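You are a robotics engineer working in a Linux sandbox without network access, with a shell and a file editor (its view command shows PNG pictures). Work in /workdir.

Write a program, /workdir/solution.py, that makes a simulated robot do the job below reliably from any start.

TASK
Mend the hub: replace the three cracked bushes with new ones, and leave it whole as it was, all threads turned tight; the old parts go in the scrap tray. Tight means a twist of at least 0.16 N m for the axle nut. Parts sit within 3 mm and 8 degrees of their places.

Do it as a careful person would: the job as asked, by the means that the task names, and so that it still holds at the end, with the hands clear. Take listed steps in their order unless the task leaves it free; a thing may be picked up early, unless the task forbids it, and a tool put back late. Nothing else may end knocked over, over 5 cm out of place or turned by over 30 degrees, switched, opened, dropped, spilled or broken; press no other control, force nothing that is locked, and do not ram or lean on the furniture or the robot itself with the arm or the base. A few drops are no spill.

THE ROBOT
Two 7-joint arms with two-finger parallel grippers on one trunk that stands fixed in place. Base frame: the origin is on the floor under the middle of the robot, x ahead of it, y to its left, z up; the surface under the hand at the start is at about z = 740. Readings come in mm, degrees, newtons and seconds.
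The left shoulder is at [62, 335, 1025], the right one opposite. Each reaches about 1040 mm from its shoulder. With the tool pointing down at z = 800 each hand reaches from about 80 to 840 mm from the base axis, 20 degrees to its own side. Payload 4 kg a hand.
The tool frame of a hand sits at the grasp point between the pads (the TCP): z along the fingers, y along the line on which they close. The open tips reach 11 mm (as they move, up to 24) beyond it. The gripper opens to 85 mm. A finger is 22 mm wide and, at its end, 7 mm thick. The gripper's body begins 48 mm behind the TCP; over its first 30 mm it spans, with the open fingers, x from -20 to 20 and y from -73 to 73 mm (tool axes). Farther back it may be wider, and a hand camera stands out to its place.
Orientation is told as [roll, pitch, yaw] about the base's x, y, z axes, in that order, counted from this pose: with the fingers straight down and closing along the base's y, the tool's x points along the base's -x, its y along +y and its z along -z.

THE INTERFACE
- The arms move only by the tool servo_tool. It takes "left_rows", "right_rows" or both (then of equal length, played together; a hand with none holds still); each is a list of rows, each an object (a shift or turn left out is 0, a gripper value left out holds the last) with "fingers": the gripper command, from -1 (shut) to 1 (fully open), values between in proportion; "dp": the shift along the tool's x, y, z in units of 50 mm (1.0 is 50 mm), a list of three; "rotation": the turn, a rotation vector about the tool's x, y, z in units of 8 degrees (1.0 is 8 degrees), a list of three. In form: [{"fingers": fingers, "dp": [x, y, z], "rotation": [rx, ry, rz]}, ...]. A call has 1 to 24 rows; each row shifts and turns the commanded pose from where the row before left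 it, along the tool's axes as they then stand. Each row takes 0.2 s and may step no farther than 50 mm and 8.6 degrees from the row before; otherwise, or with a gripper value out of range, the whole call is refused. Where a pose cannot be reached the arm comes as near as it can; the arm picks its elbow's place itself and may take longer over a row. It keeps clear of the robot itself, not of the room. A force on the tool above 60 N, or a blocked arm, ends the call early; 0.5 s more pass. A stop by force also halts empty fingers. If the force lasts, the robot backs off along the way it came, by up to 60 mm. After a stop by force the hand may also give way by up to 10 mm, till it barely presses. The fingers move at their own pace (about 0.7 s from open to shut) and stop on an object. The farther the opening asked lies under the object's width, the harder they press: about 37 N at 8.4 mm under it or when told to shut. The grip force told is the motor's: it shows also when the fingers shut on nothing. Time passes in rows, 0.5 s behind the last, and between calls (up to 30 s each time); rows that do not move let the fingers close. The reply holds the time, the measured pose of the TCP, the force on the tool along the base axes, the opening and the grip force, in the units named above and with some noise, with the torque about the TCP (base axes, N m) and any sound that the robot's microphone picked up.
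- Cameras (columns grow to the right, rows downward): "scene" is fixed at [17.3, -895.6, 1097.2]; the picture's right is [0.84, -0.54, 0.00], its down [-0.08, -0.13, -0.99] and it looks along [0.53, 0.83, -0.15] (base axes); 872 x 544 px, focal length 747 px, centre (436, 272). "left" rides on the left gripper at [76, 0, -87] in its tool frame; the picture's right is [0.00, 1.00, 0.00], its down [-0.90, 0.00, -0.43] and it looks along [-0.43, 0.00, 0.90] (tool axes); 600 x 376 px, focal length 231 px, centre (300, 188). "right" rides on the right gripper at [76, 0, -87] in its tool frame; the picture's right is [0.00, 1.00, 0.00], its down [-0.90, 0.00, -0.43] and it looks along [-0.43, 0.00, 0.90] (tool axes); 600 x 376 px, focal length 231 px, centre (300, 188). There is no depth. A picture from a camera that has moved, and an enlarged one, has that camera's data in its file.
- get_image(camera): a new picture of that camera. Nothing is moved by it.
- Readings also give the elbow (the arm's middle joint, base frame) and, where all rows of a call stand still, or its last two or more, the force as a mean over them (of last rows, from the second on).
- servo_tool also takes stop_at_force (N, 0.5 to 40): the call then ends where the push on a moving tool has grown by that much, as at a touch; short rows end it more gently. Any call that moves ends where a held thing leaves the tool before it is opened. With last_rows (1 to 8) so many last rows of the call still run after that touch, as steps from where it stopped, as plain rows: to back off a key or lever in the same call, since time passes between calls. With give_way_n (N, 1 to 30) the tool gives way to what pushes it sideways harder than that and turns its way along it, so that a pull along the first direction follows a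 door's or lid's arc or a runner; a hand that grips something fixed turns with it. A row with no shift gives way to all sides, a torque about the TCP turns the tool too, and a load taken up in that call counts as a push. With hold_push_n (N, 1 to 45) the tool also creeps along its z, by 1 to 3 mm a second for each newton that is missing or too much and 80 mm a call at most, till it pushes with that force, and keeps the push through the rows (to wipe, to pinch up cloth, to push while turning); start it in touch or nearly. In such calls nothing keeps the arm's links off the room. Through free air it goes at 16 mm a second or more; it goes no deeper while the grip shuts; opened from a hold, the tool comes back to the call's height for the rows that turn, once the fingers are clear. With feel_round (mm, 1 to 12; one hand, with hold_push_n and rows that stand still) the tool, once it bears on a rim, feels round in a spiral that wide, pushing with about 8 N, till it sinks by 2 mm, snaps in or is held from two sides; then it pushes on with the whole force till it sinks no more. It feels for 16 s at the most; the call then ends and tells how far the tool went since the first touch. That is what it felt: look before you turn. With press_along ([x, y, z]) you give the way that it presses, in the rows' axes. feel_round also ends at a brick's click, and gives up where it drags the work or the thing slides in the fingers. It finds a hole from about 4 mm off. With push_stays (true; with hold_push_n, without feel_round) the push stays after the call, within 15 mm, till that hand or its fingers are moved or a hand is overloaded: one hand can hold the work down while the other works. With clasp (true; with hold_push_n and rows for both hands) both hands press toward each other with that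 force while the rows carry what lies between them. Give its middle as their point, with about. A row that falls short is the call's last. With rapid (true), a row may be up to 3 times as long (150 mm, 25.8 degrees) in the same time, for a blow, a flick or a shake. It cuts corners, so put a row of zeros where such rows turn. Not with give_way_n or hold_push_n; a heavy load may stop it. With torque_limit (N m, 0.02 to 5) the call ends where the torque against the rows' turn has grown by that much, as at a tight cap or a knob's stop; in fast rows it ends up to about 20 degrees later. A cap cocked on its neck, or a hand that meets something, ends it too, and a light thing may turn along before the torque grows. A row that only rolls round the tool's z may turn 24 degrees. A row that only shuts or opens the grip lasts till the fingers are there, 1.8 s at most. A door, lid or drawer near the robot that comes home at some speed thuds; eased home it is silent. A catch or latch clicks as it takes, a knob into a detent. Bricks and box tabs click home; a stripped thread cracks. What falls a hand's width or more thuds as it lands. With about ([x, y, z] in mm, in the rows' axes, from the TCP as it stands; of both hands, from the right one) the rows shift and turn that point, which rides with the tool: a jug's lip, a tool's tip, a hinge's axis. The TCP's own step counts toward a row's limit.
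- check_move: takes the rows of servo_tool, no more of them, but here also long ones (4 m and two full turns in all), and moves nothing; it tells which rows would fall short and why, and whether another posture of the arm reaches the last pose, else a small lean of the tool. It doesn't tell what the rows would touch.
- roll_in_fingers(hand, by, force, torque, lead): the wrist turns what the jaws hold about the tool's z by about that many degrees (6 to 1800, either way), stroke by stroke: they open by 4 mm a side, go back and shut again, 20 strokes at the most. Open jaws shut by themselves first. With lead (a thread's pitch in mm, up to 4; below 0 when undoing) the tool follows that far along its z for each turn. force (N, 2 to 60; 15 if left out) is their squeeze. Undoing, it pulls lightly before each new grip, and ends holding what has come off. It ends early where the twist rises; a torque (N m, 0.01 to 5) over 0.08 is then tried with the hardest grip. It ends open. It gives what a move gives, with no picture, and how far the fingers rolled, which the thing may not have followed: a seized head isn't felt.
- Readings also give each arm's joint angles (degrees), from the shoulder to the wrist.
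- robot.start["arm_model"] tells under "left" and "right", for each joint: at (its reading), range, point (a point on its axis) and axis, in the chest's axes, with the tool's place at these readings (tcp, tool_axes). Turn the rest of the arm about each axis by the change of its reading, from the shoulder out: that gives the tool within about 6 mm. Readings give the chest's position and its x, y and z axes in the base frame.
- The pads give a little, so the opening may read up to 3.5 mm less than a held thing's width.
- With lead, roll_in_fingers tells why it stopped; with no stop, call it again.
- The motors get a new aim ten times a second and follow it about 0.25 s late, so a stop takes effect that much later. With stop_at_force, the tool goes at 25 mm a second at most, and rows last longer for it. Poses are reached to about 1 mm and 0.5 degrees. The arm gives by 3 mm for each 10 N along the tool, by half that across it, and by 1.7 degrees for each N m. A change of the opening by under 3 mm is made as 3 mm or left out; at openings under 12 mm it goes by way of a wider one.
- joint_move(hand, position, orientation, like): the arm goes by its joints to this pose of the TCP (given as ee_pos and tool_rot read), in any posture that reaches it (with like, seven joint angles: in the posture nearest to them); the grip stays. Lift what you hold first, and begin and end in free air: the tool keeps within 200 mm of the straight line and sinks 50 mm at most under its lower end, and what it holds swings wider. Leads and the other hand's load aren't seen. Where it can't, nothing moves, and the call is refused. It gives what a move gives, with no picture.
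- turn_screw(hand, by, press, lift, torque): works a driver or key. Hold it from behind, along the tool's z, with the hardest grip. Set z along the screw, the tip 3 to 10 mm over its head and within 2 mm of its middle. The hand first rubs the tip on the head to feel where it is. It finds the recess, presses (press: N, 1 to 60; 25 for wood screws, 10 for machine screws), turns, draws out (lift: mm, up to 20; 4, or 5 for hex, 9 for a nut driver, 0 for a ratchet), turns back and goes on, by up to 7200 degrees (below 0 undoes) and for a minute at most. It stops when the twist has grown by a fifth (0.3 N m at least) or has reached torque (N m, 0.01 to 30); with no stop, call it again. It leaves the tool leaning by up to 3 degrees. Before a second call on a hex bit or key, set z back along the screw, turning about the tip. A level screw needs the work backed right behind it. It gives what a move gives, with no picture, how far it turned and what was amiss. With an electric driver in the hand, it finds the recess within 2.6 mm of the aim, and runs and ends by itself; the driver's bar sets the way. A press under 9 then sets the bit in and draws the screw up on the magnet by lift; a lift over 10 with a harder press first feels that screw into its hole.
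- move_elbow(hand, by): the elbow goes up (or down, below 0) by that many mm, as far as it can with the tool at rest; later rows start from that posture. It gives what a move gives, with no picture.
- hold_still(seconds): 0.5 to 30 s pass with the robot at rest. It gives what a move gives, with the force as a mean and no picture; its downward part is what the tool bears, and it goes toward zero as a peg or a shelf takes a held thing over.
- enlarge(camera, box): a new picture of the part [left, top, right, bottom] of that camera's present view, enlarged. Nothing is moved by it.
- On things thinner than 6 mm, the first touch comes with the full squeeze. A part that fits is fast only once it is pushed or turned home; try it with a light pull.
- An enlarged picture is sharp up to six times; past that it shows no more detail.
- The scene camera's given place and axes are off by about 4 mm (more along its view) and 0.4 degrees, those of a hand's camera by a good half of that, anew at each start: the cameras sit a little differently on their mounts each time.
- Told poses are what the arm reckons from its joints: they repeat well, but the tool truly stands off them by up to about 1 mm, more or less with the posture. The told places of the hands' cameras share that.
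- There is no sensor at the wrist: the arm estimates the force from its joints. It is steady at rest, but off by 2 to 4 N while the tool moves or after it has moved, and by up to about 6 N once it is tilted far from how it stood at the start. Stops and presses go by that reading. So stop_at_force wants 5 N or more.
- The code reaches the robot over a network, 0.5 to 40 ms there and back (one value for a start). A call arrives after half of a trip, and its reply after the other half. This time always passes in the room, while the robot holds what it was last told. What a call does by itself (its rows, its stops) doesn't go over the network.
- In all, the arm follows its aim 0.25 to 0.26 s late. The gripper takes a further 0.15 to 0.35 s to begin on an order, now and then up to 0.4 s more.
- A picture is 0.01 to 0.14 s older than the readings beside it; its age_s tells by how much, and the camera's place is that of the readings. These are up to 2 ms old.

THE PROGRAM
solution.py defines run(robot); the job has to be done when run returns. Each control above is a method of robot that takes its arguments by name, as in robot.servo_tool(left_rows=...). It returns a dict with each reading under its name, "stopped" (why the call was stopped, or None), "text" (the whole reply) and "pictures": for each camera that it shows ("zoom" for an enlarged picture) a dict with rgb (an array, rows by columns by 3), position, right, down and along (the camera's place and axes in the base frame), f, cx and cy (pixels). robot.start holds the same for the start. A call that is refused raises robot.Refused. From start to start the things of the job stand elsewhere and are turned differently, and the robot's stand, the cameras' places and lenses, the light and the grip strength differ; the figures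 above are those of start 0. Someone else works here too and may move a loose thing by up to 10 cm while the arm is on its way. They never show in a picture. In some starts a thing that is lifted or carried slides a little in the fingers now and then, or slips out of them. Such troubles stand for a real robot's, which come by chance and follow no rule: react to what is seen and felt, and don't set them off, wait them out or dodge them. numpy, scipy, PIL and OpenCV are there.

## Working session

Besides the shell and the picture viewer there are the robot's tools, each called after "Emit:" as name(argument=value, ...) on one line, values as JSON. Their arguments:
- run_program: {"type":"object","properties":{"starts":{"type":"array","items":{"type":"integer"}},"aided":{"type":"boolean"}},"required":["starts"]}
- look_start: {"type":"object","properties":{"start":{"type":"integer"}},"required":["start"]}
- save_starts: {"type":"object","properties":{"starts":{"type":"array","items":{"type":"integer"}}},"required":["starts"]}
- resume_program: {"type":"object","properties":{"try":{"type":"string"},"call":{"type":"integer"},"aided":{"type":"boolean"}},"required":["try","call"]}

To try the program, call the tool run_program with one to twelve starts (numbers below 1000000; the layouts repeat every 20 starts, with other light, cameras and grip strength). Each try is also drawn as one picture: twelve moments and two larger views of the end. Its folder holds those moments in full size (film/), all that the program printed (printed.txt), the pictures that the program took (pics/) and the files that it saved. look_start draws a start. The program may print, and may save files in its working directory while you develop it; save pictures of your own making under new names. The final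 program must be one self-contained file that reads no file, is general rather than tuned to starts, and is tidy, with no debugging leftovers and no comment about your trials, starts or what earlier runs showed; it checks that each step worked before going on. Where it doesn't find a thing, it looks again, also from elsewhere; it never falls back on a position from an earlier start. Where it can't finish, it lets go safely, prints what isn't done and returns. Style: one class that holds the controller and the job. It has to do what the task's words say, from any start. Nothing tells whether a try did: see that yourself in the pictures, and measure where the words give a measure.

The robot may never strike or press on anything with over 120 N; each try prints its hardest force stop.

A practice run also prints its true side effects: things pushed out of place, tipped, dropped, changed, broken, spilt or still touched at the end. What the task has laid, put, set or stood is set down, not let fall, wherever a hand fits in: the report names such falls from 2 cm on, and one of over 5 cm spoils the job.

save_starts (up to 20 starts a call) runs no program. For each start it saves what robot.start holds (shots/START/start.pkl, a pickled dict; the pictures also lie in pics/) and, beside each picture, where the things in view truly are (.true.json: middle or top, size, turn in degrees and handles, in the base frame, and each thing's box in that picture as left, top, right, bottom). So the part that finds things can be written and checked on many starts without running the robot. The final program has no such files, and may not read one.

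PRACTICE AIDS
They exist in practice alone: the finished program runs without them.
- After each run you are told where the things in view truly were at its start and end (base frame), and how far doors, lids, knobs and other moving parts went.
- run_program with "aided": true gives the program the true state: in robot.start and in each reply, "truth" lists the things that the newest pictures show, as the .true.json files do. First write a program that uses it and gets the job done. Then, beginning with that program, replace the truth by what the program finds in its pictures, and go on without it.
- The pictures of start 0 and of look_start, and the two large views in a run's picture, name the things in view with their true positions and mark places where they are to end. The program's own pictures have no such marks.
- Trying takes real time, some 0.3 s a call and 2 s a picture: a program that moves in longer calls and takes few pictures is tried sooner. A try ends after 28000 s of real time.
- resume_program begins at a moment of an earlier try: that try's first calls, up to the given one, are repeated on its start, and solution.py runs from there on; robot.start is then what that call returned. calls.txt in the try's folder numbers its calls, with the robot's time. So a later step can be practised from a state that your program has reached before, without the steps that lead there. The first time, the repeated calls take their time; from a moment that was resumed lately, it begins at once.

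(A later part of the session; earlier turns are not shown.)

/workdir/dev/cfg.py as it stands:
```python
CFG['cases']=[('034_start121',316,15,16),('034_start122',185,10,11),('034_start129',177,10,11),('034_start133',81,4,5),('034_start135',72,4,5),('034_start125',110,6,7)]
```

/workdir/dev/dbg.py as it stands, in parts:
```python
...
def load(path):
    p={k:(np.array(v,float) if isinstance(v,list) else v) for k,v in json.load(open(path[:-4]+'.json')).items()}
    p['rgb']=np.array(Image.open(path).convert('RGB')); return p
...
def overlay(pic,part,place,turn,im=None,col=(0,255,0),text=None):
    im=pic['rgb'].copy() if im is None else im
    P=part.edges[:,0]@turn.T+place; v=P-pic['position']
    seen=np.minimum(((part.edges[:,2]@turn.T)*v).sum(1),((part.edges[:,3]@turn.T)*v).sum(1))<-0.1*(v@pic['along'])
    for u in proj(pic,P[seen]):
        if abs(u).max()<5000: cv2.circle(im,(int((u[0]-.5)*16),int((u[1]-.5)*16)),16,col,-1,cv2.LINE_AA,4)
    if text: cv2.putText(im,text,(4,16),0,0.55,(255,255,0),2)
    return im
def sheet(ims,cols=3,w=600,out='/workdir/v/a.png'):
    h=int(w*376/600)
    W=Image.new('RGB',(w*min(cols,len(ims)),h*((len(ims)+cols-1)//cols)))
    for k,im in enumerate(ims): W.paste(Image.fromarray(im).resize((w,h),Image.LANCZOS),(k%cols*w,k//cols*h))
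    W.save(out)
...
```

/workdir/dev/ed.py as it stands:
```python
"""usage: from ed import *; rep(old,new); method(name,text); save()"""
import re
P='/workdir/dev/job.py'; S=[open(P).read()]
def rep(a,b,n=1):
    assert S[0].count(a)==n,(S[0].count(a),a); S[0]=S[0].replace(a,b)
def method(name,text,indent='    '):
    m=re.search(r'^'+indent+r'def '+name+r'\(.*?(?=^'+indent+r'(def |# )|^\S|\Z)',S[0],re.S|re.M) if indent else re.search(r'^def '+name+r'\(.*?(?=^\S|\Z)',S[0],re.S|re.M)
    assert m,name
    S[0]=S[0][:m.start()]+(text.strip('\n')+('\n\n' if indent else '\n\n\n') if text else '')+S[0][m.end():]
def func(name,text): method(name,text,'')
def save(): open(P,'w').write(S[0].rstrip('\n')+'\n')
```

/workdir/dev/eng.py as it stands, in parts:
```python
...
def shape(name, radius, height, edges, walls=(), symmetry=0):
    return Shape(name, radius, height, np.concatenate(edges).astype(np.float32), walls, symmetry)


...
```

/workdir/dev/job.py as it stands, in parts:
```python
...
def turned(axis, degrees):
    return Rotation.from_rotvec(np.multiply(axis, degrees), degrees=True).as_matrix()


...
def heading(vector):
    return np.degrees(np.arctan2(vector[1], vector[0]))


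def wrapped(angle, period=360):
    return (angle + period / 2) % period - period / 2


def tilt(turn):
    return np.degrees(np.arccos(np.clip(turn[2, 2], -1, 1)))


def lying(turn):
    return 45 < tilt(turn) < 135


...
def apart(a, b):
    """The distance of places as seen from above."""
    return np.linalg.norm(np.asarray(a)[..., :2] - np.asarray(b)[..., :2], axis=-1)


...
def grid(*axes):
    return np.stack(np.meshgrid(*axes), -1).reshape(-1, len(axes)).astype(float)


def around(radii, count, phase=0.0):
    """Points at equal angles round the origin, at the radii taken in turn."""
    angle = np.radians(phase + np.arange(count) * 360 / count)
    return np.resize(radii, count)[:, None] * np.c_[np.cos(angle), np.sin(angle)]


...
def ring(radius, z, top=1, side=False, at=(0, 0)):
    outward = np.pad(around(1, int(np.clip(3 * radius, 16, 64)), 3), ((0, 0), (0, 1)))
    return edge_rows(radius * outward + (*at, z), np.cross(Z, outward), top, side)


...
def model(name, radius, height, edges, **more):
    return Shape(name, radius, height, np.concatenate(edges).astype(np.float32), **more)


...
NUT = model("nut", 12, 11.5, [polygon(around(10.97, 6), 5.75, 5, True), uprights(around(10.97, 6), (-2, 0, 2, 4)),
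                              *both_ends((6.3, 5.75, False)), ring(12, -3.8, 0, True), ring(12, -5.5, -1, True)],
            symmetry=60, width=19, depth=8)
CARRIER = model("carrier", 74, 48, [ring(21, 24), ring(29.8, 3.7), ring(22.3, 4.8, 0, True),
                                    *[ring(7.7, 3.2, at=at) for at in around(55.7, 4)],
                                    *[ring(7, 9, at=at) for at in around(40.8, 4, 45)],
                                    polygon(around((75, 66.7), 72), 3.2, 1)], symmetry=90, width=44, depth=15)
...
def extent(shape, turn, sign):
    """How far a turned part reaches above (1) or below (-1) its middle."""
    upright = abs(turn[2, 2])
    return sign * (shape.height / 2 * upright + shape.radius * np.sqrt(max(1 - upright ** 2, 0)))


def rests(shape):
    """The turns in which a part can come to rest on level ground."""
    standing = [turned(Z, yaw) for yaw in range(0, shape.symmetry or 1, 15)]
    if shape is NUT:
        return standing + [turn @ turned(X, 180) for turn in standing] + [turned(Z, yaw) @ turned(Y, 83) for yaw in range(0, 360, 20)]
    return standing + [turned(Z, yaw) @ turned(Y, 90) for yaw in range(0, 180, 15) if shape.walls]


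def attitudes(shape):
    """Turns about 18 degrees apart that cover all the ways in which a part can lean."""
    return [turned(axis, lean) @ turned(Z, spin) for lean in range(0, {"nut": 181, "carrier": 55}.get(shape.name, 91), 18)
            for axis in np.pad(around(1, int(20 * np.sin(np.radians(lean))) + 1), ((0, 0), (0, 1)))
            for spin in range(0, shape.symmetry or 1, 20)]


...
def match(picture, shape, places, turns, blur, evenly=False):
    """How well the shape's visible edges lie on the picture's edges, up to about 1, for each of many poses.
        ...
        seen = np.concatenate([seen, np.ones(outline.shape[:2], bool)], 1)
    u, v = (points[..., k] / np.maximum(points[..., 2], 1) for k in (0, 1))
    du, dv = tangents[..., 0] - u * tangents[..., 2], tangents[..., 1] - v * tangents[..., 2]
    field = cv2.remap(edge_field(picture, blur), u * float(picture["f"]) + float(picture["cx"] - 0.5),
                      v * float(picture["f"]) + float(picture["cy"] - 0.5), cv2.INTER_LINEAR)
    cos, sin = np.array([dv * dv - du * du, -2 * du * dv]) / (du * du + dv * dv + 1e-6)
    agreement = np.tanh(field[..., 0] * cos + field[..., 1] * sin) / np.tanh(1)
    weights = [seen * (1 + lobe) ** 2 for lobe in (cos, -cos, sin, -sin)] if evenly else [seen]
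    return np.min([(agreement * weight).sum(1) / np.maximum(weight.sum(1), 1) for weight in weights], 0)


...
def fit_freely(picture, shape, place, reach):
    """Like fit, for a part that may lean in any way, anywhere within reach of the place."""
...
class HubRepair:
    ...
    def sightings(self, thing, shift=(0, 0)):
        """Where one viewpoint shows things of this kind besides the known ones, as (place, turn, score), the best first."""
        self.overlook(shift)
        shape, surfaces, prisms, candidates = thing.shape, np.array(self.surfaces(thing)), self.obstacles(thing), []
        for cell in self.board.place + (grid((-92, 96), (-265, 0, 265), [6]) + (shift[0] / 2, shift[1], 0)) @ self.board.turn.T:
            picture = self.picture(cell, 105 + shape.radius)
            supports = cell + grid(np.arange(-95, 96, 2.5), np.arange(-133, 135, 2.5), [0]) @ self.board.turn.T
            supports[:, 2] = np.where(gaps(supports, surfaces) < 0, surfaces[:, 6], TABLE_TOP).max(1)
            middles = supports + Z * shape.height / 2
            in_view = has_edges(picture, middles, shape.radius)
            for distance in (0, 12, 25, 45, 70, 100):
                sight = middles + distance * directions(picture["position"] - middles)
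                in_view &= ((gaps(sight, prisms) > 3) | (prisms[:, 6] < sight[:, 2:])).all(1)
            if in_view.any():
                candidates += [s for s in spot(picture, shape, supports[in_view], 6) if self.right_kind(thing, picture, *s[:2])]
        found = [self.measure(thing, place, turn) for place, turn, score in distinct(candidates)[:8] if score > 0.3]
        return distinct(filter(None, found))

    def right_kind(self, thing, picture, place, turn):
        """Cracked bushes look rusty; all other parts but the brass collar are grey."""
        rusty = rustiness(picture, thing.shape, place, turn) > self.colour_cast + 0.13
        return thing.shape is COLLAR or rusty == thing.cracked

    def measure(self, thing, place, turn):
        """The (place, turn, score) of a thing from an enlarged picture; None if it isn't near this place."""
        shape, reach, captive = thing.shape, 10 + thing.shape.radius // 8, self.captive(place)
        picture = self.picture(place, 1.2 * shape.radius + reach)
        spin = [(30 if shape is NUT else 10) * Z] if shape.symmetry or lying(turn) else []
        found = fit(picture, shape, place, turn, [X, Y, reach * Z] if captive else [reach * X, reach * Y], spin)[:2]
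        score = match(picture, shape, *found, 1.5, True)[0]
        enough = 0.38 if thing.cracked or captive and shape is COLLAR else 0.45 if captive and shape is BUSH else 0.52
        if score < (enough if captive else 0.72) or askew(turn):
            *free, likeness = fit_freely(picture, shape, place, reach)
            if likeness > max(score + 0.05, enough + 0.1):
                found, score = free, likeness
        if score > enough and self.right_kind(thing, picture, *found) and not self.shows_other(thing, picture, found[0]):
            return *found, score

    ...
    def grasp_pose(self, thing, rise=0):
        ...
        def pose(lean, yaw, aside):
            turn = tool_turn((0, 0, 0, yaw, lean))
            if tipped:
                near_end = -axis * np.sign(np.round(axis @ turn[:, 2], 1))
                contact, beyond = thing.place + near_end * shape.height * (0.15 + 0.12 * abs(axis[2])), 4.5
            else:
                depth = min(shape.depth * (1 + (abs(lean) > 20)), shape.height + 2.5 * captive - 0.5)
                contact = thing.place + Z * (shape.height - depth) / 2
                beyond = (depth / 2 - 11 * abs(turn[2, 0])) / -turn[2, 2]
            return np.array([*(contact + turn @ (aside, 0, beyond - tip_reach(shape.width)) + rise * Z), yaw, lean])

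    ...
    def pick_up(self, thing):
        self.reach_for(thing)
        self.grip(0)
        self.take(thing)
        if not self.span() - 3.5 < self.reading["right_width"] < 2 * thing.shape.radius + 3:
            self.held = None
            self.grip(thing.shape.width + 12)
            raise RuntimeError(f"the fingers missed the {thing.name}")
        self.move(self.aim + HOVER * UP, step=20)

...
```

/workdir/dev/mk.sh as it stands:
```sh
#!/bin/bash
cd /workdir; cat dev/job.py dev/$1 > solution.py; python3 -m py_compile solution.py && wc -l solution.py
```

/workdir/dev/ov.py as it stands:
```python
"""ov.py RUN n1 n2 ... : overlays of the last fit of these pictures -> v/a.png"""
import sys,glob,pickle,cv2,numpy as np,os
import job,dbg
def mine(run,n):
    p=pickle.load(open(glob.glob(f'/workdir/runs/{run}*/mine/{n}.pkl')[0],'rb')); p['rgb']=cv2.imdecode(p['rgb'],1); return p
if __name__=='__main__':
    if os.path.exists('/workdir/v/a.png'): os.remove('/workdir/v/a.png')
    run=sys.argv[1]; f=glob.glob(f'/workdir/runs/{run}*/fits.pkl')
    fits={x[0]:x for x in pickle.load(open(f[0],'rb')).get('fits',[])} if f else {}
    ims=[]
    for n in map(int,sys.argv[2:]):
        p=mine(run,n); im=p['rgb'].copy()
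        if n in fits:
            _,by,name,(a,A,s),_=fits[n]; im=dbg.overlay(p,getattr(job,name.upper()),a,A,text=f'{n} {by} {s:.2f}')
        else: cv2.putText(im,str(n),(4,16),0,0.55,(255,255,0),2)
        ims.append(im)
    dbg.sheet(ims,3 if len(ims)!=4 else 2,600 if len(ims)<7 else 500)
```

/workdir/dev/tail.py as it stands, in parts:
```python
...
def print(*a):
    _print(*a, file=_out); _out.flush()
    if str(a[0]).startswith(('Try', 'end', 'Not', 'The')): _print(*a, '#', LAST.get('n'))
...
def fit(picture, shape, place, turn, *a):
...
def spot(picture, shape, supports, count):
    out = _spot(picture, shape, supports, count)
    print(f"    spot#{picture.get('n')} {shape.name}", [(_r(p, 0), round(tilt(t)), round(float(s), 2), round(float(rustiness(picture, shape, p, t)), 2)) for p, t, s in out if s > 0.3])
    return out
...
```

Emit:
resume_program(try="034_start133", call=81, aided=true)

```text
start 133: the program ran to its end; ended at 237 s after 78 calls; force stops 0; side effects: none; picture: runs/040_start133/film.png
truly, at the start (base frame, mm): damper bush middle [423.0, 131.0, 765.0], turned -112.0 degrees; damper bush middle [497.0, 216.0, 754.0], turned 1.0 degrees; damper bush middle [460.0, 18.0, 765.0], turned -43.0 degrees; sprocket carrier middle [453.0, -95.0, 844.0], turned -90.0 degrees; axle collar middle [453.0, -95.0, 876.0], turned -90.0 degrees; thick washer middle [453.0, -95.0, 886.0], turned -90.0 degrees; axle nut middle [453.0, -95.0, 894.0], turned -90.0 degrees; cracked bush middle [482.0, -66.0, 825.0], turned -90.0 degrees; cracked bush middle [424.0, -66.0, 825.0], turned -90.0 degrees; scrap top [333.0, 100.0, 756.0], turned -90.0 degrees; rear hub middle [453.0, -95.0, 828.0], turned -90.0 degrees; scrap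 tray middle [333.0, 100.0, 767.0], turned -90.0 degrees; rear hub board middle [428.0, -95.0, 750.0], turned -90.0 degrees
truly, at the end (base frame, mm): damper bush middle [423.0, 131.0, 765.0], turned -112.0 degrees; damper bush middle [497.0, 216.0, 754.0], turned 1.0 degrees; damper bush middle [460.0, 18.0, 765.0], turned -43.0 degrees; sprocket carrier middle [453.0, -95.0, 844.0], turned -89.0 degrees; axle collar middle [453.0, -95.0, 876.0], turned -89.0 degrees; thick washer middle [298.0, -18.0, 754.0], turned -43.0 degrees; axle nut middle [337.0, -59.0, 758.0], turned 156.0 degrees; cracked bush middle [482.0, -66.0, 825.0], turned -89.0 degrees; cracked bush middle [424.0, -67.0, 825.0], turned -90.0 degrees; scrap top [333.0, 100.0, 756.0], turned -90.0 degrees; scrap tray middle [333.0, 100.0, 767.0], turned -90.0 degrees; rear hub board middle [428.0, -95.0, 750.0], turned -90.0 degrees; rear hub middle [453.0, -95.0, 828.0], turned -90.0 degrees; rear hub leaflet middle [722.0, -85.0, 873.0], turned -91.0 degrees
end call 159 t 236.7 real 66 # 159
```

Emit:
resume_program(try="034_start135", call=72, aided=true)

```text
start 135: the program ran to its end; ended at 202 s after 34 calls; force stops 0; side effects: none; picture: runs/041_start135/film.png
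truly, at the start (base frame, mm): damper bush middle [692.0, 162.0, 754.0], turned 0.0 degrees; damper bush middle [721.0, -178.0, 765.0], turned -160.0 degrees; damper bush middle [633.0, 151.0, 753.0], turned 74.0 degrees; sprocket carrier middle [603.0, -145.0, 844.0], turned -90.0 degrees; axle collar middle [603.0, -145.0, 876.0], turned -90.0 degrees; thick washer middle [603.0, -145.0, 886.0], turned -90.0 degrees; axle nut middle [603.0, -145.0, 894.0], turned -90.0 degrees; scrap top [507.0, 32.0, 756.0], turned -38.0 degrees; rear hub middle [603.0, -145.0, 828.0], turned -90.0 degrees; scrap tray middle [507.0, 32.0, 767.0], turned -38.0 degrees; rear hub board middle [578.0, -145.0, 750.0], turned -90.0 degrees
truly, at the end (base frame, mm): damper bush middle [692.0, 162.0, 754.0], turned 0.0 degrees; damper bush middle [721.0, -179.0, 765.0], turned -160.0 degrees; damper bush middle [633.0, 151.0, 753.0], turned 74.0 degrees; sprocket carrier middle [603.0, -146.0, 844.0], turned -90.0 degrees; axle collar middle [603.0, -146.0, 876.0], turned -90.0 degrees; thick washer middle [447.0, -314.0, 754.0], turned -95.0 degrees; axle nut middle [457.0, -256.0, 758.0], turned 134.0 degrees; scrap top [507.0, 32.0, 756.0], turned -38.0 degrees; rear hub board middle [578.0, -145.0, 750.0], turned -90.0 degrees; rear hub middle [603.0, -146.0, 828.0], turned -90.0 degrees; scrap tray middle [507.0, 32.0, 767.0], turned -38.0 degrees
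end call 106 t 201.8 real 38 # 106
```

Emit:
resume_program(try="034_start122", call=185, aided=true)

```text
start 122: the program ran to its end; ended at 323 s after 23 calls; force stops 0; side effects: none; picture: runs/042_start122/film.png
truly, at the start (base frame, mm): damper bush middle [514.0, 161.0, 753.0], turned 132.0 degrees; damper bush middle [571.0, 78.0, 765.0], turned -46.0 degrees; damper bush middle [556.0, -24.0, 765.0], turned -36.0 degrees; sprocket carrier middle [503.0, -145.0, 844.0], turned -90.0 degrees; axle collar middle [503.0, -145.0, 876.0], turned -90.0 degrees; thick washer middle [503.0, -145.0, 886.0], turned -90.0 degrees; axle nut middle [503.0, -145.0, 894.0], turned -90.0 degrees; cracked bush middle [532.0, -116.0, 825.0], turned -90.0 degrees; cracked bush middle [474.0, -116.0, 825.0], turned -90.0 degrees; scrap top [408.0, 5.0, 756.0], turned -7.0 degrees; rear hub middle [503.0, -145.0, 828.0], turned -90.0 degrees; rear hub board middle [478.0, -145.0, 750.0], turned -90.0 degrees; scrap tray middle [408.0, 5.0, 767.0], turned -7.0 degrees; rear hub leaflet middle [803.0, -186.0, 873.0], turned -101.0 degrees
truly, at the end (base frame, mm): damper bush middle [514.0, 161.0, 753.0], turned 132.0 degrees; damper bush middle [571.0, 78.0, 765.0], turned -46.0 degrees; damper bush middle [556.0, -24.0, 765.0], turned -36.0 degrees; sprocket carrier middle [541.0, -342.0, 776.0], turned -90.0 degrees; axle collar middle [353.0, -99.0, 760.0], turned -91.0 degrees; thick washer middle [428.0, -383.0, 754.0], turned -105.0 degrees; axle nut middle [438.0, -278.0, 758.0], turned 123.0 degrees; cracked bush middle [411.0, 30.0, 769.0], turned -150.0 degrees; cracked bush middle [372.0, 8.0, 769.0], turned -135.0 degrees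; cracked bush middle [435.0, 1.0, 769.0], turned -37.0 degrees; scrap top [408.0, 5.0, 756.0], turned -7.0 degrees; scrap tray middle [408.0, 5.0, 767.0], turned -7.0 degrees; rear hub middle [503.0, -146.0, 828.0], turned -90.0 degrees; rear hub board middle [478.0, -145.0, 750.0], turned -90.0 degrees; rear hub leaflet middle [803.0, -186.0, 873.0], turned -101.0 degrees; orange washing basket middle [612.0, 420.0, 782.0], turned -84.0 degrees
end call 208 t 322.7 real 22 # 208
```

```bash
cd /workdir/runs; grep -v "spot#\|sightings\|fit#" 038_start121/dev.txt | cut -c1-200 | head -24; awk -v a=352 -v b=367 '$1 ~ /^[0-9]+$/ {p=($1>=a && $1<=b)} p' 038_start121/trace.txt | cut -c1-200; grep -v "spot#\|sightings\|fit#" 040_start133/dev.txt | cut -c1-200
```

```text
== 15 put the collar back call 316 t 486.1 real 0
      measure#319 hover_over collar [557.0, -242.6, 760.0] NONE | err [44.0, -37.6, -17.0] ttilt 90
      measure#354 hover_over collar [512.0, -204.7, 776.9] tilt 91 even 0.95 | err [-1.0, 0.3, -0.1] ttilt 90
Trying to put the collar back: the fingers missed the collar
      measure#361 hover_over collar [512.8, -205.2, 776.9] tilt 91 even 0.94 | err [-1.2, -0.2, -0.1] ttilt 90
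Trying to put the collar back: the fingers missed the collar
      measure#368 hover_over collar [513.4, -208.5, 776.9] tilt 91 even 0.94 | err [-0.6, 0.5, -0.1] ttilt 90
Trying to put the collar back: the fingers missed the collar
      measure#375 hover_over collar [514.4, -207.8, 776.9] tilt 91 even 0.95 | err [-0.6, 0.2, -0.1] ttilt 90
Trying to put the collar back: the fingers missed the collar
      measure#382 hover_over collar [515.0, -207.3, 776.9] tilt 91 even 0.94 | err [-1.0, -0.3, -0.1] ttilt 90
Trying to put the collar back: the fingers missed the collar
      measure#389 hover_over collar [515.3, -206.4, 776.9] tilt 91 even 0.96 | err [-0.7, 0.6, -0.1] ttilt 90
Trying to put the collar back: the fingers missed the collar
end call 394 t 564.3 real 74
352 servo_tool 13 [] t 516.9 p [522.6, -213.7, 865.8] r [0.1, -20.0, 131.6] F [0.1, -0.4, 1.4] w 34.6 J [-7, 43, -18, 84, -4, 66, -54]  
      settle goal [522.0, -214.6, 866.1, -228.2, -20.0] err [0.6, 0.9, -0.3] [-0.1, 0.1, -0.2]
353 servo_tool 7 [('stop_at_force', 10)] t 518.8 p [521.6, -214.3, 830.6] r [0.1, -20.0, 131.7] F [-0.2, 0.1, 1.7] w 34.6 J [-6, 46, -18, 86, -4, 61, -53]  
      travel goal [522.0, -214.6, 831.4, -228.2, -20.0] err [-0.4, 0.3, -0.8] [-0.1, 0.1, -0.1]
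355 servo_tool 1 [] t 520.7 p [522.0, -212.7, 828.1] r [0.1, -20.0, 131.7] F [-0.3, -0.2, 1.7] w 34.6 J [-6, 46, -18, 86, -4, 61, -54]  
      settle goal [522.0, -213.3, 828.4, -228.1, -20.0] err [0.0, 0.6, -0.3] [-0.1, 0.1, -0.1]
356 servo_tool 6 [('stop_at_force', 8)] t 522.4 p [522.0, -212.9, 799.8] r [0.1, -20.0, 131.8] F [-0.5, 0.9, 0.9] w 34.6 J [-7, 49, -19, 86, -3, 58, -54]  
      reach_for goal [522.0, -213.3, 799.4, -228.1, -20.0] err [0.0, 0.4, 0.4] [-0.1, 0.1, -0.0]
357 servo_tool 3 [('stop_at_force', 6)] t 523.5 p [522.1, -213.5, 792.7] r [0.1, -20.0, 131.7] F [-0.6, -0.2, 1.2] w 34.6 J [-7, 50, -18, 87, -3, 57, -54]  
      reach_for goal [522.0, -213.3, 793.4, -228.1, -20.0] err [0.1, -0.2, -0.7] [-0.1, 0.1, -0.1]
358 servo_tool 1 [] t 524.8 p [521.8, -212.9, 793.5] r [-0.2, -20.1, 131.9] F [-0.2, -0.2, 1.7] w 26.6 J [-7, 50, -19, 87, -3, 57, -53]  
359 servo_tool 1 [] t 526.0 p [521.8, -212.9, 793.5] r [-0.2, -20.1, 131.9] F [0.3, -0.1, 0.7] w 34.6 J [-7, 50, -19, 87, -3, 57, -53]  
360 servo_tool 1 [] t 527.0 p [522.2, -213.9, 828.3] r [-0.3, -20.0, 131.9] F [0.4, 0.5, 0.1] w 34.6 J [-7, 46, -19, 86, -3, 61, -54]  
      settle goal [522.0, -213.3, 828.4, -228.1, -20.0] err [0.2, -0.6, -0.1] [0.2, -0.2, -0.1]
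362 servo_tool 1 [] t 528.1 p [522.5, -213.8, 828.4] r [0.3, -20.0, 131.2] F [0.4, -0.2, 0.6] w 34.6 J [-7, 47, -19, 85, -3, 61, -54]  
      settle goal [522.7, -213.9, 828.4, -228.8, -20.0] err [-0.2, 0.1, -0.0] [-0.2, 0.2, 0.1]
363 servo_tool 6 [('stop_at_force', 8)] t 529.8 p [522.4, -214.2, 799.0] r [0.4, -20.1, 131.2] F [-0.7, 0.4, 3.0] w 34.6 J [-6, 49, -18, 86, -3, 58, -54]  
      reach_for goal [522.7, -213.9, 799.4, -228.8, -20.0] err [-0.3, -0.3, -0.4] [-0.2, 0.3, 0.1]
364 servo_tool 3 [('stop_at_force', 6)] t 531.0 p [523.1, -214.3, 792.8] r [0.3, -20.1, 131.2] F [0.4, 0.1, 2.1] w 34.6 J [-6, 50, -18, 86, -3, 57, -54]  
      reach_for goal [522.7, -213.9, 793.4, -228.8, -20.0] err [0.4, -0.4, -0.6] [-0.1, 0.3, 0.1]
365 servo_tool 1 [] t 532.1 p [523.1, -214.3, 792.9] r [-0.2, -20.1, 131.4] F [-0.5, 0.3, 1.6] w 26.3 J [-7, 50, -18, 87, -3, 56, -53]  
366 servo_tool 1 [] t 533.5 p [523.1, -214.3, 792.9] r [-0.2, -20.1, 131.4] F [-0.4, 0.3, 1.6] w 33.8 J [-7, 50, -18, 87, -3, 56, -53]  
367 servo_tool 2 [] t 534.7 p [523.1, -213.9, 829.3] r [0.3, -19.9, 131.2] F [0.3, 0.7, -0.3] w 33.8 J [-6, 46, -18, 85, -4, 61, -54]  
      settle goal [522.7, -213.9, 828.4, -228.8, -20.0] err [0.4, -0.0, 0.9] [-0.3, 0.1, 0.1]
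== 4 lay the washer aside call 81 t 175.3 real 0
      measure#83 hover_over washer [452.6, -96.0, 886.0] NONE | err [33.6, -17.0, 33.0] ttilt 16
      measure#96 hover_over washer [418.9, -80.1, 849.2] NONE | err [-0.1, -1.1, -3.8] ttilt 16
      measure#124 hover_over washer [419.5, -80.0, 852.3] NONE | err [0.5, -1.0, -0.7] ttilt 16
      measure#139 hover_over washer [419.0, -80.3, 852.7] tilt 16 even 0.53 | err [-0.0, -1.3, -0.3] ttilt 16
      hold [5.0, 0.0, 18.0] pitch 8.1 -> [-0.0, 0.8, 23.1] pitch 47.1
    touch#153 in set_down dz 6.2 F [0.2, -1.5, -0.5]
      measure#159 hover_over washer [298.3, -18.5, 754.0] tilt 0 even 0.85 | err [0.3, -0.5, 0.0] ttilt 0
end call 159 t 236.7 real 66
```

```bash
cd /workdir/dev; python3 - <<'E'
from ed import *
rep('''< 2 * thing.shape.radius + 3:''','''< np.hypot(2 * thing.shape.radius, thing.shape.height) + 1.5:''')
save()
E
python3 - <<'E'
import ov,dbg,numpy as np,time
from job import *
true=np.array([526,-146,809.]); ims=[]
for n in (117,130,153):
    p=ov.mine('034_start125',n)
    for d,reach in (((0,0,0),19),((12,-10,15),19),((20,20,-20),30),((-25,10,20),36)):
        t1=time.time(); f=fit_freely(p,CARRIER,true+d,reach)
        print(n,d,'free',np.round(f[0]-true),round(tilt(f[1])),round(heading(f[1][:,2])),round(f[2],2),f'{time.time()-t1:.1f}s')
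        if d[0]==0: ims.append(dbg.overlay(p,CARRIER,f[0],f[1],text=str(n)))
dbg.sheet(ims,3,600)
print(len(CARRIER.edges))
E
```

```text
117 (0, 0, 0) free [-1.  2.  2.] 49 -57 0.67 1.3s
117 (12, -10, 15) free [  1.  -5. -11.] 7 -34 0.21 1.5s
117 (20, 20, -20) free [-1.  2.  2.] 49 -57 0.67 1.4s
117 (-25, 10, 20) free [-53.  19.  43.] 15 81 0.17 1.6s
130 (0, 0, 0) free [-11. -26. -11.] 60 -68 0.66 2.0s
130 (12, -10, 15) free [ 12. -10.  15.] 0 0 0 1.9s
130 (20, 20, -20) free [ 20.  20. -20.] 0 0 0 1.8s
130 (-25, 10, 20) free [-55.  49.  28.] 55 -161 0.52 2.2s
153 (0, 0, 0) free [-0.  2.  2.] 49 -57 0.7 1.4s
153 (12, -10, 15) free [-0.  2.  2.] 49 -57 0.69 1.4s
153 (20, 20, -20) free [-0.  2.  2.] 49 -57 0.7 1.5s
153 (-25, 10, 20) free [-0.  2.  2.] 49 -57 0.69 1.5s
439
```

```bash
cd /workdir/dev; python3 - <<'E'
from ed import *
rep("return np.min([(agreement * weight).sum(1) / np.maximum(weight.sum(1), 1) for weight in weights], 0)","return np.min([(agreement * weight).sum(1) / np.maximum(weight.sum(1), 0.1 * seen.shape[1]) for weight in weights], 0)")
save()
E
python3 - <<'E'
import ov,dbg,numpy as np,time
from job import *
true=np.array([526,-146,809.])
BOSS=model("carrier",74,48,[ring(21,24),ring(7,24),ring(29.8,3.7),ring(22.3,4.8,0,True)],walls=[(22,6,22)])
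for n in (116,117,123,130,153):
  p=ov.mine('034_start125',n)
  for step,blur in ((2.5,2.2),(4,2.2)):
    t0=time.time()
    supports=np.array([520,-120,752.])+grid(np.arange(-95,96,step),np.arange(-133,135,step),[0])
    turns=attitudes(BOSS); sparse=BOSS._replace(edges=BOSS.edges[::3])
    low=lambda t: min(extent(CARRIER._replace(height=6),t,-1),extent(CARRIER._replace(radius=41),t,-1))
    sc=np.array([match(p,sparse,supports-Z*low(t),t,blur,True) for t in turns])
    out=[]
    for _ in range(3):
        k,b=np.unravel_index(sc.argmax(),sc.shape); pl=supports[b]-Z*low(turns[k])
        out.append(f"{np.round(pl-true)} t{tilt(turns[k]):.0f} {sc[k,b]:.2f}"); 
        if _==0: first=pl; ft=turns[k]
        sc[:,apart(supports,supports[b])<50]=0
    t1=time.time(); f=fit_freely(p,CARRIER,first,19)
    print(n,step,blur,out,f'{t1-t0:.1f}s','| free',np.round(f[0]-true),round(tilt(f[1])),round(f[2],2),f'{time.time()-t1:.1f}s')
E
```

```text
116 2.5 2.2 ['[  2.  -4. -11.] t36 0.48', '[-44.  63. -11.] t36 0.44', '[  9.  58. -11.] t36 0.32'] 1.8s | free [-1.  2. -0.] 49 0.44 1.5s
116 4 2.2 ['[  3.  -3. -11.] t36 0.44', '[-49.  61. -11.] t36 0.43', '[  7.  57. -11.] t36 0.33'] 0.5s | free [-1.  2. -0.] 49 0.44 1.3s
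117 2.5 2.2 ['[  2.  -4. -11.] t36 0.53', '[-44.  63. -11.] t36 0.43', '[-58. 128. -22.] t18 0.41'] 1.5s | free [-1.  2.  2.] 49 0.67 1.5s
117 4 2.2 ['[  3.  -3. -11.] t36 0.46', '[-49.  61. -11.] t36 0.43', '[-49. 145. -11.] t36 0.39'] 0.5s | free [-1.  2.  2.] 49 0.67 1.4s
123 2.5 2.2 ['[ -1.  -2. -11.] t36 0.76', '[ -78. -102.    5.] t54 0.32', '[ 49.   3. -22.] t18 0.24'] 1.5s | free [1. 1. 3.] 49 0.71 1.5s
123 4 2.2 ['[ -1.  -3. -11.] t36 0.73', '[ -73. -107.  -11.] t36 0.25', '[-89.   9.   5.] t54 0.23'] 0.6s | free [1. 1. 3.] 49 0.71 1.5s
130 2.5 2.2 ['[ -6. 130. -22.] t18 0.53', '[ -8. -20.   5.] t54 0.40', '[-68.  28.   5.] t54 0.35'] 1.4s | free [-14. 116. -36.] 37 0.22 1.5s
130 4 2.2 ['[ -5. 121. -33.] t0 0.52', '[ -9. -19.   5.] t54 0.39', '[-77. 125. -11.] t36 0.34'] 0.5s | free [-13. 106. -43.] 45 0.24 1.4s
153 2.5 2.2 ['[  2.  -4. -11.] t36 0.54', '[-48.  60. -11.] t36 0.46', '[-66. 128. -11.] t36 0.40'] 1.4s | free [-0.  2.  2.] 49 0.69 1.5s
153 4 2.2 ['[  3.  -3. -11.] t36 0.49', '[-49.  61. -11.] t36 0.46', '[-49. 145. -11.] t36 0.39'] 0.5s | free [-0.  2.  2.] 49 0.69 1.5s
```

```bash
cd /workdir/dev; python3 - <<'E'
from ed import *
rep('''CARRIER = model("carrier", 74, 48, [ring(21, 24), ring(29.8, 3.7), ring(22.3, 4.8, 0, True),
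                                    *[ring(7.7, 3.2, at=at) for at in around(55.7, 4)],
''','''BOSS = model("carrier", 50, 48, [ring(21, 24), ring(29.8, 3.7), ring(22.3, 4.8, 0, True)], walls=[(22, 6, 22)])
CARRIER = model("carrier", 74, 48, [BOSS.edges, *[ring(7.7, 3.2, at=at) for at in around(55.7, 4)],
''')
rep('''    """The turns in which a part can come to rest on level ground."""
''','''    """The turns in which a part is likely to come to rest. The carrier, known by its boss, may lean on something."""
    if shape is BOSS:
        return attitudes(shape)
''')
rep('''                candidates += [s for s in spot(picture, shape, supports[in_view], 6) if self.right_kind(thing, picture, *s[:2])]
''','''                spotted = spot(picture, BOSS if shape is CARRIER else shape, supports[in_view], 6)
                candidates += [s for s in spotted if self.right_kind(thing, picture, *s[:2])]
''')
rep('''        spin = [(30 if shape is NUT else 10) * Z] if shape.symmetry or lying(turn) else []
''','''        spin = [(shape.symmetry / 2 or 10) * Z] if shape.symmetry or lying(turn) else []
''')
rep('''contact, beyond = thing.place + near_end * shape.height * (0.15 + 0.12 * abs(axis[2])), 4.5''','''contact = thing.place + near_end * max(shape.height * (0.15 + 0.12 * abs(axis[2])), shape.height / 2 - 9)
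                beyond = 4.5''')
save()
E
python3 - <<'E'
import ov,glob,os,pickle,numpy as np,time
from job import *
rng=np.random.default_rng(0); res=[]
for d in sorted(glob.glob('/workdir/runs/03[247]_*')):
    run=d.split('/')[-1]
    for n,by,name,out,_ in pickle.load(open(d+'/fits.pkl','rb')).get('fits',[]):
        if name=='carrier' and by in('measure','look_at') and out[2]>0.6 and os.path.exists(f'{d}/mine/{n}.pkl'):
            p=ov.mine(run,n); cap=out[0][2]>820
            pl=out[0]+(rng.normal(0,1,3)*(1,1,0) if cap else rng.uniform(-10,10,3)*(1,1,0))
            t=out[1]@turned(Z,rng.uniform(-5,5) if cap else rng.uniform(-45,45))
            a=fit(p,CARRIER,pl,t,[X,Y,19*Z] if cap else [19*X,19*Y],[45*Z])
            res.append((cap,np.linalg.norm(a[0]-out[0]),abs(wrapped(heading(a[1][:,0])-heading(out[1][:,0]),90)),match(p,CARRIER,*a[:2],1.5,True)[0]))
res=np.array(res); print(len(res),res[:,0].sum(),'bad',res[(res[:,1]>0.5)|(res[:,2]>0.5)].round(2),res[:,3].min())
E
./mk.sh tail.py
```

```text
118 71.0 bad [] 0.6814561654661644
1263 solution.py
```

Emit:
resume_program(try="034_start125", call=110, aided=true)

```text
start 125: the program ran to its end; ended at 259 s after 33 calls; force stops 0; side effects: none; picture: runs/043_start125/film.png
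truly, at the start (base frame, mm): damper bush middle [503.0, 188.0, 765.0], turned 94.0 degrees; damper bush middle [497.0, 267.0, 754.0], turned 5.0 degrees; damper bush middle [584.0, 263.0, 754.0], turned 1.0 degrees; sprocket carrier middle [503.0, -45.0, 844.0], turned -90.0 degrees; axle collar middle [503.0, -45.0, 876.0], turned -90.0 degrees; thick washer middle [503.0, -45.0, 886.0], turned -90.0 degrees; axle nut middle [503.0, -45.0, 894.0], turned -90.0 degrees; scrap top [383.0, 150.0, 756.0], turned -90.0 degrees; rear hub middle [503.0, -45.0, 828.0], turned -90.0 degrees; scrap tray middle [383.0, 150.0, 767.0], turned -90.0 degrees
truly, at the end (base frame, mm): damper bush middle [503.0, 188.0, 765.0], turned 94.0 degrees; damper bush middle [497.0, 267.0, 754.0], turned 5.0 degrees; damper bush middle [584.0, 263.0, 754.0], turned 1.0 degrees; damper bush middle [475.0, -74.0, 825.0], turned -90.0 degrees; sprocket carrier middle [526.0, -146.0, 809.0], turned -111.0 degrees; axle collar middle [423.0, -249.0, 760.0], turned -105.0 degrees; thick washer middle [415.0, -185.0, 754.0], turned -90.0 degrees; axle nut middle [376.0, -140.0, 758.0], turned 148.0 degrees; cracked bush middle [533.0, -74.0, 825.0], turned -90.0 degrees; cracked bush middle [533.0, -16.0, 825.0], turned -90.0 degrees; cracked bush middle [475.0, -16.0, 825.0], turned -90.0 degrees; scrap top [383.0, 150.0, 756.0], turned -90.0 degrees; rear hub middle [504.0, -45.0, 828.0], turned -90.0 degrees; rear hub board middle [478.0, -45.0, 750.0], turned -90.0 degrees; rear hub leaflet middle [770.0, 42.0, 873.0], turned -95.0 degrees; scrap tray middle [383.0, 150.0, 767.0], turned -90.0 degrees
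Trying to take the carrier off: there is no room to grasp the carrier # 133
Trying to take the carrier off: there is no room to grasp the carrier # 135
Trying to take the carrier off: there is no room to grasp the carrier # 137
Trying to take the carrier off: there is no room to grasp the carrier # 139
Trying to take the carrier off: there is no room to grasp the carrier # 141
Trying to take the carrier off: there is no room to grasp the carrier # 143
end call 143 t 259.0 real 60 # 143
```

Emit:
resume_program(try="034_start121", call=316, aided=true)

```text
start 121: the program ran to its end; ended at 582 s after 89 calls; force stops 0; side effects: rh collar is still touched; picture: runs/044_start121/film.png
truly, at the start (base frame, mm): damper bush middle [473.0, 73.0, 765.0], turned 53.0 degrees; damper bush middle [445.0, 131.0, 765.0], turned 138.0 degrees; damper bush middle [342.0, -101.0, 765.0], turned 66.0 degrees; sprocket carrier middle [453.0, -145.0, 844.0], turned -90.0 degrees; axle collar middle [453.0, -145.0, 876.0], turned -90.0 degrees; thick washer middle [453.0, -145.0, 886.0], turned -90.0 degrees; axle nut middle [453.0, -145.0, 894.0], turned -90.0 degrees; scrap top [333.0, 50.0, 756.0], turned -90.0 degrees; scrap tray middle [333.0, 50.0, 767.0], turned -90.0 degrees; rear hub middle [453.0, -145.0, 828.0], turned -90.0 degrees; rear hub board middle [428.0, -145.0, 750.0], turned -90.0 degrees; rear hub leaflet middle [710.0, -108.0, 873.0], turned -91.0 degrees; blue work shirt middle [732.0, 316.0, 788.0], its own corners (two of the hem, then the upper outer ends) [[726.0, 410.0, 748.0], [751.0, 305.0, 746.0], [603.0, 398.0, 756.0], [794.0, 384.0, 745.0]], the middle of its top edge [697.0, 205.0, 748.0], 12% lying open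; orange washing basket middle [710.0, 308.0, 782.0], turned -91.0 degrees
truly, at the end (base frame, mm): sprocket carrier middle [453.0, -145.0, 844.0], turned -90.0 degrees; axle collar middle [469.0, -285.0, 798.0], turned -74.0 degrees; rear hub middle [453.0, -145.0, 828.0], turned -90.0 degrees; rear hub board middle [428.0, -145.0, 750.0], turned -90.0 degrees; rear hub leaflet middle [710.0, -108.0, 873.0], turned -91.0 degrees
Trying to put the collar back: something is in the way of the collar # 368
Trying to put the collar back: something is in the way of the collar # 375
Trying to put the collar back: something is in the way of the collar # 382
Trying to put the collar back: something is in the way of the collar # 389
Trying to put the collar back: something is in the way of the collar # 398
Trying to put the collar back: something is in the way of the collar # 405
end call 405 t 581.7 real 88 # 405
```

```bash
cd /workdir/runs; grep -v "spot#\|sightings" 044_start121/dev.txt | cut -c1-200 | sed -n 4,26p; grep -v "spot#\|fit#" 043_start125/dev.txt | cut -c1-200 | head -14; cd ../dev; python3 - <<'E'
import ov,dbg,glob,os
ns=sorted(int(os.path.basename(f)[:-4]) for f in glob.glob('/workdir/runs/044_start121/mine/*.pkl')); ns=[n for n in ns if n>355]; print(ns)
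os.system('python3 ov.py 044_start121 '+' '.join(map(str,ns[:3])))
E
```

```text
    fit#322 find_tray tray [332.1, 49.1, 767.0] d [-12.0, -13.3, 0.0] yaw -89.7 tilt 0.0 score 0.84 | true-err [-0.9, -0.9, 0.0] tyaw -90.0 ttilt 0
    fit#329 measure collar [478.9, -118.2, 859.8] d [0.8, -0.6, -1.5] yaw 0.0 tilt 0.0 score 0.35 | true-err [-34.1, 86.8, 82.8] tyaw 86.0 ttilt 90
    fit#330 measure collar [422.8, -173.7, 850.6] d [-0.2, -0.8, -10.7] yaw 0.0 tilt 0.0 score 0.36 | true-err [-90.2, 31.3, 73.6] tyaw 86.0 ttilt 90
    fit#331 measure collar [479.5, -174.1, 847.1] d [1.1, -1.6, -14.2] yaw 0.0 tilt 0.0 score 0.35 | true-err [-33.5, 30.9, 70.1] tyaw 86.0 ttilt 90
    fit#332 measure collar [420.3, -115.4, 822.9] d [-2.3, 2.5, -38.4] yaw 0.0 tilt 0.0 score 0.37 | true-err [-92.7, 89.6, 45.9] tyaw 86.0 ttilt 90
    fit#333 measure collar [438.6, 6.8, 760.0] d [-1.2, -0.4, 0.0] yaw 0.0 tilt 0.0 score 0.45 | true-err [-74.4, 211.8, -17.0] tyaw 86.0 ttilt 90
    fit#334 measure collar [364.0, 32.7, 767.0] d [-0.2, 1.0, 0.0] yaw -269.3 tilt 90.0 score 0.28 | true-err [-149.0, 237.7, -10.0] tyaw 86.0 ttilt 90
    fit#335 measure collar [365.9, 66.7, 767.0] d [1.9, -0.0, 0.0] yaw 87.2 tilt 90.0 score 0.20 | true-err [-147.1, 271.7, -10.0] tyaw 86.0 ttilt 90
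    fit#336 measure collar [370.7, 100.6, 764.0] d [1.9, 8.8, 0.0] yaw 0.0 tilt 0.0 score 0.19 | true-err [-142.3, 305.6, -13.0] tyaw 86.0 ttilt 90
    fit#344 measure collar [483.0, -123.2, 855.5] d [-2.2, 1.8, 0.0] yaw 0.0 tilt 0.0 score 0.27 | true-err [-30.0, 81.8, 78.5] tyaw 86.0 ttilt 90
    fit#345 measure collar [359.5, 9.3, 767.0] d [0.2, 0.1, 0.0] yaw -259.2 tilt 90.0 score 0.30 | true-err [-153.5, 214.3, -10.0] tyaw 86.0 ttilt 90
    fit#346 measure collar [483.2, -178.8, 855.5] d [-2.3, 1.2, 0.0] yaw 0.0 tilt 0.0 score 0.27 | true-err [-29.8, 26.2, 78.5] tyaw 86.0 ttilt 90
    fit#347 measure collar [508.6, -205.9, 772.0] d [-2.5, -6.1, 0.0] yaw 0.0 tilt 0.0 score 0.31 | true-err [-4.4, -0.9, -5.0] tyaw 86.0 ttilt 90
    fit#348 measure collar [441.8, 1.1, 760.0] d [-0.1, 3.9, 0.0] yaw 0.0 tilt 0.0 score 0.33 | true-err [-71.2, 206.1, -17.0] tyaw 86.0 ttilt 90
    fit#349 measure collar [429.8, -181.0, 855.5] d [1.8, -0.6, 0.0] yaw 0.0 tilt 0.0 score 0.25 | true-err [-83.2, 24.0, 78.5] tyaw 86.0 ttilt 90
    fit#350 measure collar [361.4, 61.5, 767.0] d [-0.1, -0.3, 0.0] yaw -266.3 tilt 90.0 score 0.24 | true-err [-151.6, 266.5, -10.0] tyaw 86.0 ttilt 90
    fit#351 measure collar [476.6, -72.8, 855.5] d [4.3, 2.3, 0.0] yaw 0.0 tilt 0.0 score 0.38 | true-err [-36.4, 132.2, 78.5] tyaw 86.0 ttilt 90
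    fit#354 measure collar [512.5, -205.4, 777.7] d [1.0, 0.5, 0.0] yaw -2.7 tilt 88.3 score 0.93 | true-err [-0.5, -0.4, 0.7] tyaw 86.0 ttilt 90
      measure#354 hover_over collar [512.5, -205.4, 777.7] tilt 88 even 0.90 | err [-0.5, -0.4, 0.7] ttilt 90
    fit#363 gauge collar [556.4, -241.7, 803.5] d [-0.6, 1.8, 5.5] yaw 36.7 tilt 91.4 score 0.48 | true-err [-0.6, 2.3, 6.5] tyaw 86.0 ttilt 105
    fit#363 gauge collar [556.5, -241.7, 803.5] d [0.0, -0.0, 0.0] yaw 36.7 tilt 91.4 score 0.48 | true-err [-0.5, 2.3, 6.5] tyaw 86.0 ttilt 105
    fit#363 gauge collar [548.3, -230.6, 783.0] d [-10.0, 14.2, -11.9] yaw 34.2 tilt 93.0 score 0.54 | true-err [-8.7, 13.4, -14.0] tyaw 86.0 ttilt 105
    fit#363 gauge collar [548.3, -230.6, 783.0] d [0.0, -0.0, 0.0] yaw 34.2 tilt 93.0 score 0.54 | true-err [-8.7, 13.4, -14.0] tyaw 86.0 ttilt 105
== 6 take the carrier off call 110 t 206.5 real 0
      measure#112 hover_over carrier [504.0, -44.0, 844.0] NONE | err [-22.0, 102.0, 35.0] ttilt 49
      measure#122 sightings carrier [525.5, -143.7, 811.1] tilt 49 even 0.75 | err [-0.5, 2.3, 2.1] ttilt 49
      measure#123 sightings carrier [299.6, -314.8, 794.6] NONE | err [-226.4, -168.8, -14.4] ttilt 49
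      measure#124 sightings carrier [300.9, -149.8, 794.6] NONE | err [-225.1, -3.8, -14.4] ttilt 49
      measure#125 sightings carrier [288.3, 227.7, 794.6] NONE | err [-237.7, 373.7, -14.4] ttilt 49
      measure#126 sightings carrier [291.9, 77.7, 794.6] NONE | err [-234.1, 223.7, -14.4] ttilt 49
      measure#127 sightings carrier [579.0, 197.2, 806.6] NONE | err [53.0, 343.2, -2.4] ttilt 49
      measure#128 sightings carrier [300.0, -12.3, 794.6] NONE | err [-226.0, 133.7, -14.4] ttilt 49
      measure#129 sightings carrier [348.7, 178.1, 810.6] NONE | err [-177.3, 324.1, 1.6] ttilt 49
      measure#131 hover_over carrier [526.6, -144.7, 809.2] tilt 49 even 0.84 | err [0.6, 1.3, 0.2] ttilt 49
      measure#133 hover_over carrier [525.8, -143.7, 809.2] tilt 49 even 0.96 | err [-0.2, 2.3, 0.2] ttilt 49
Trying to take the carrier off: there is no room to grasp the carrier
      measure#135 hover_over carrier [526.2, -143.6, 809.2] tilt 49 even 0.95 | err [0.2, 2.4, 0.2] ttilt 49
[363, 371, 378, 385, 392, 401]
```

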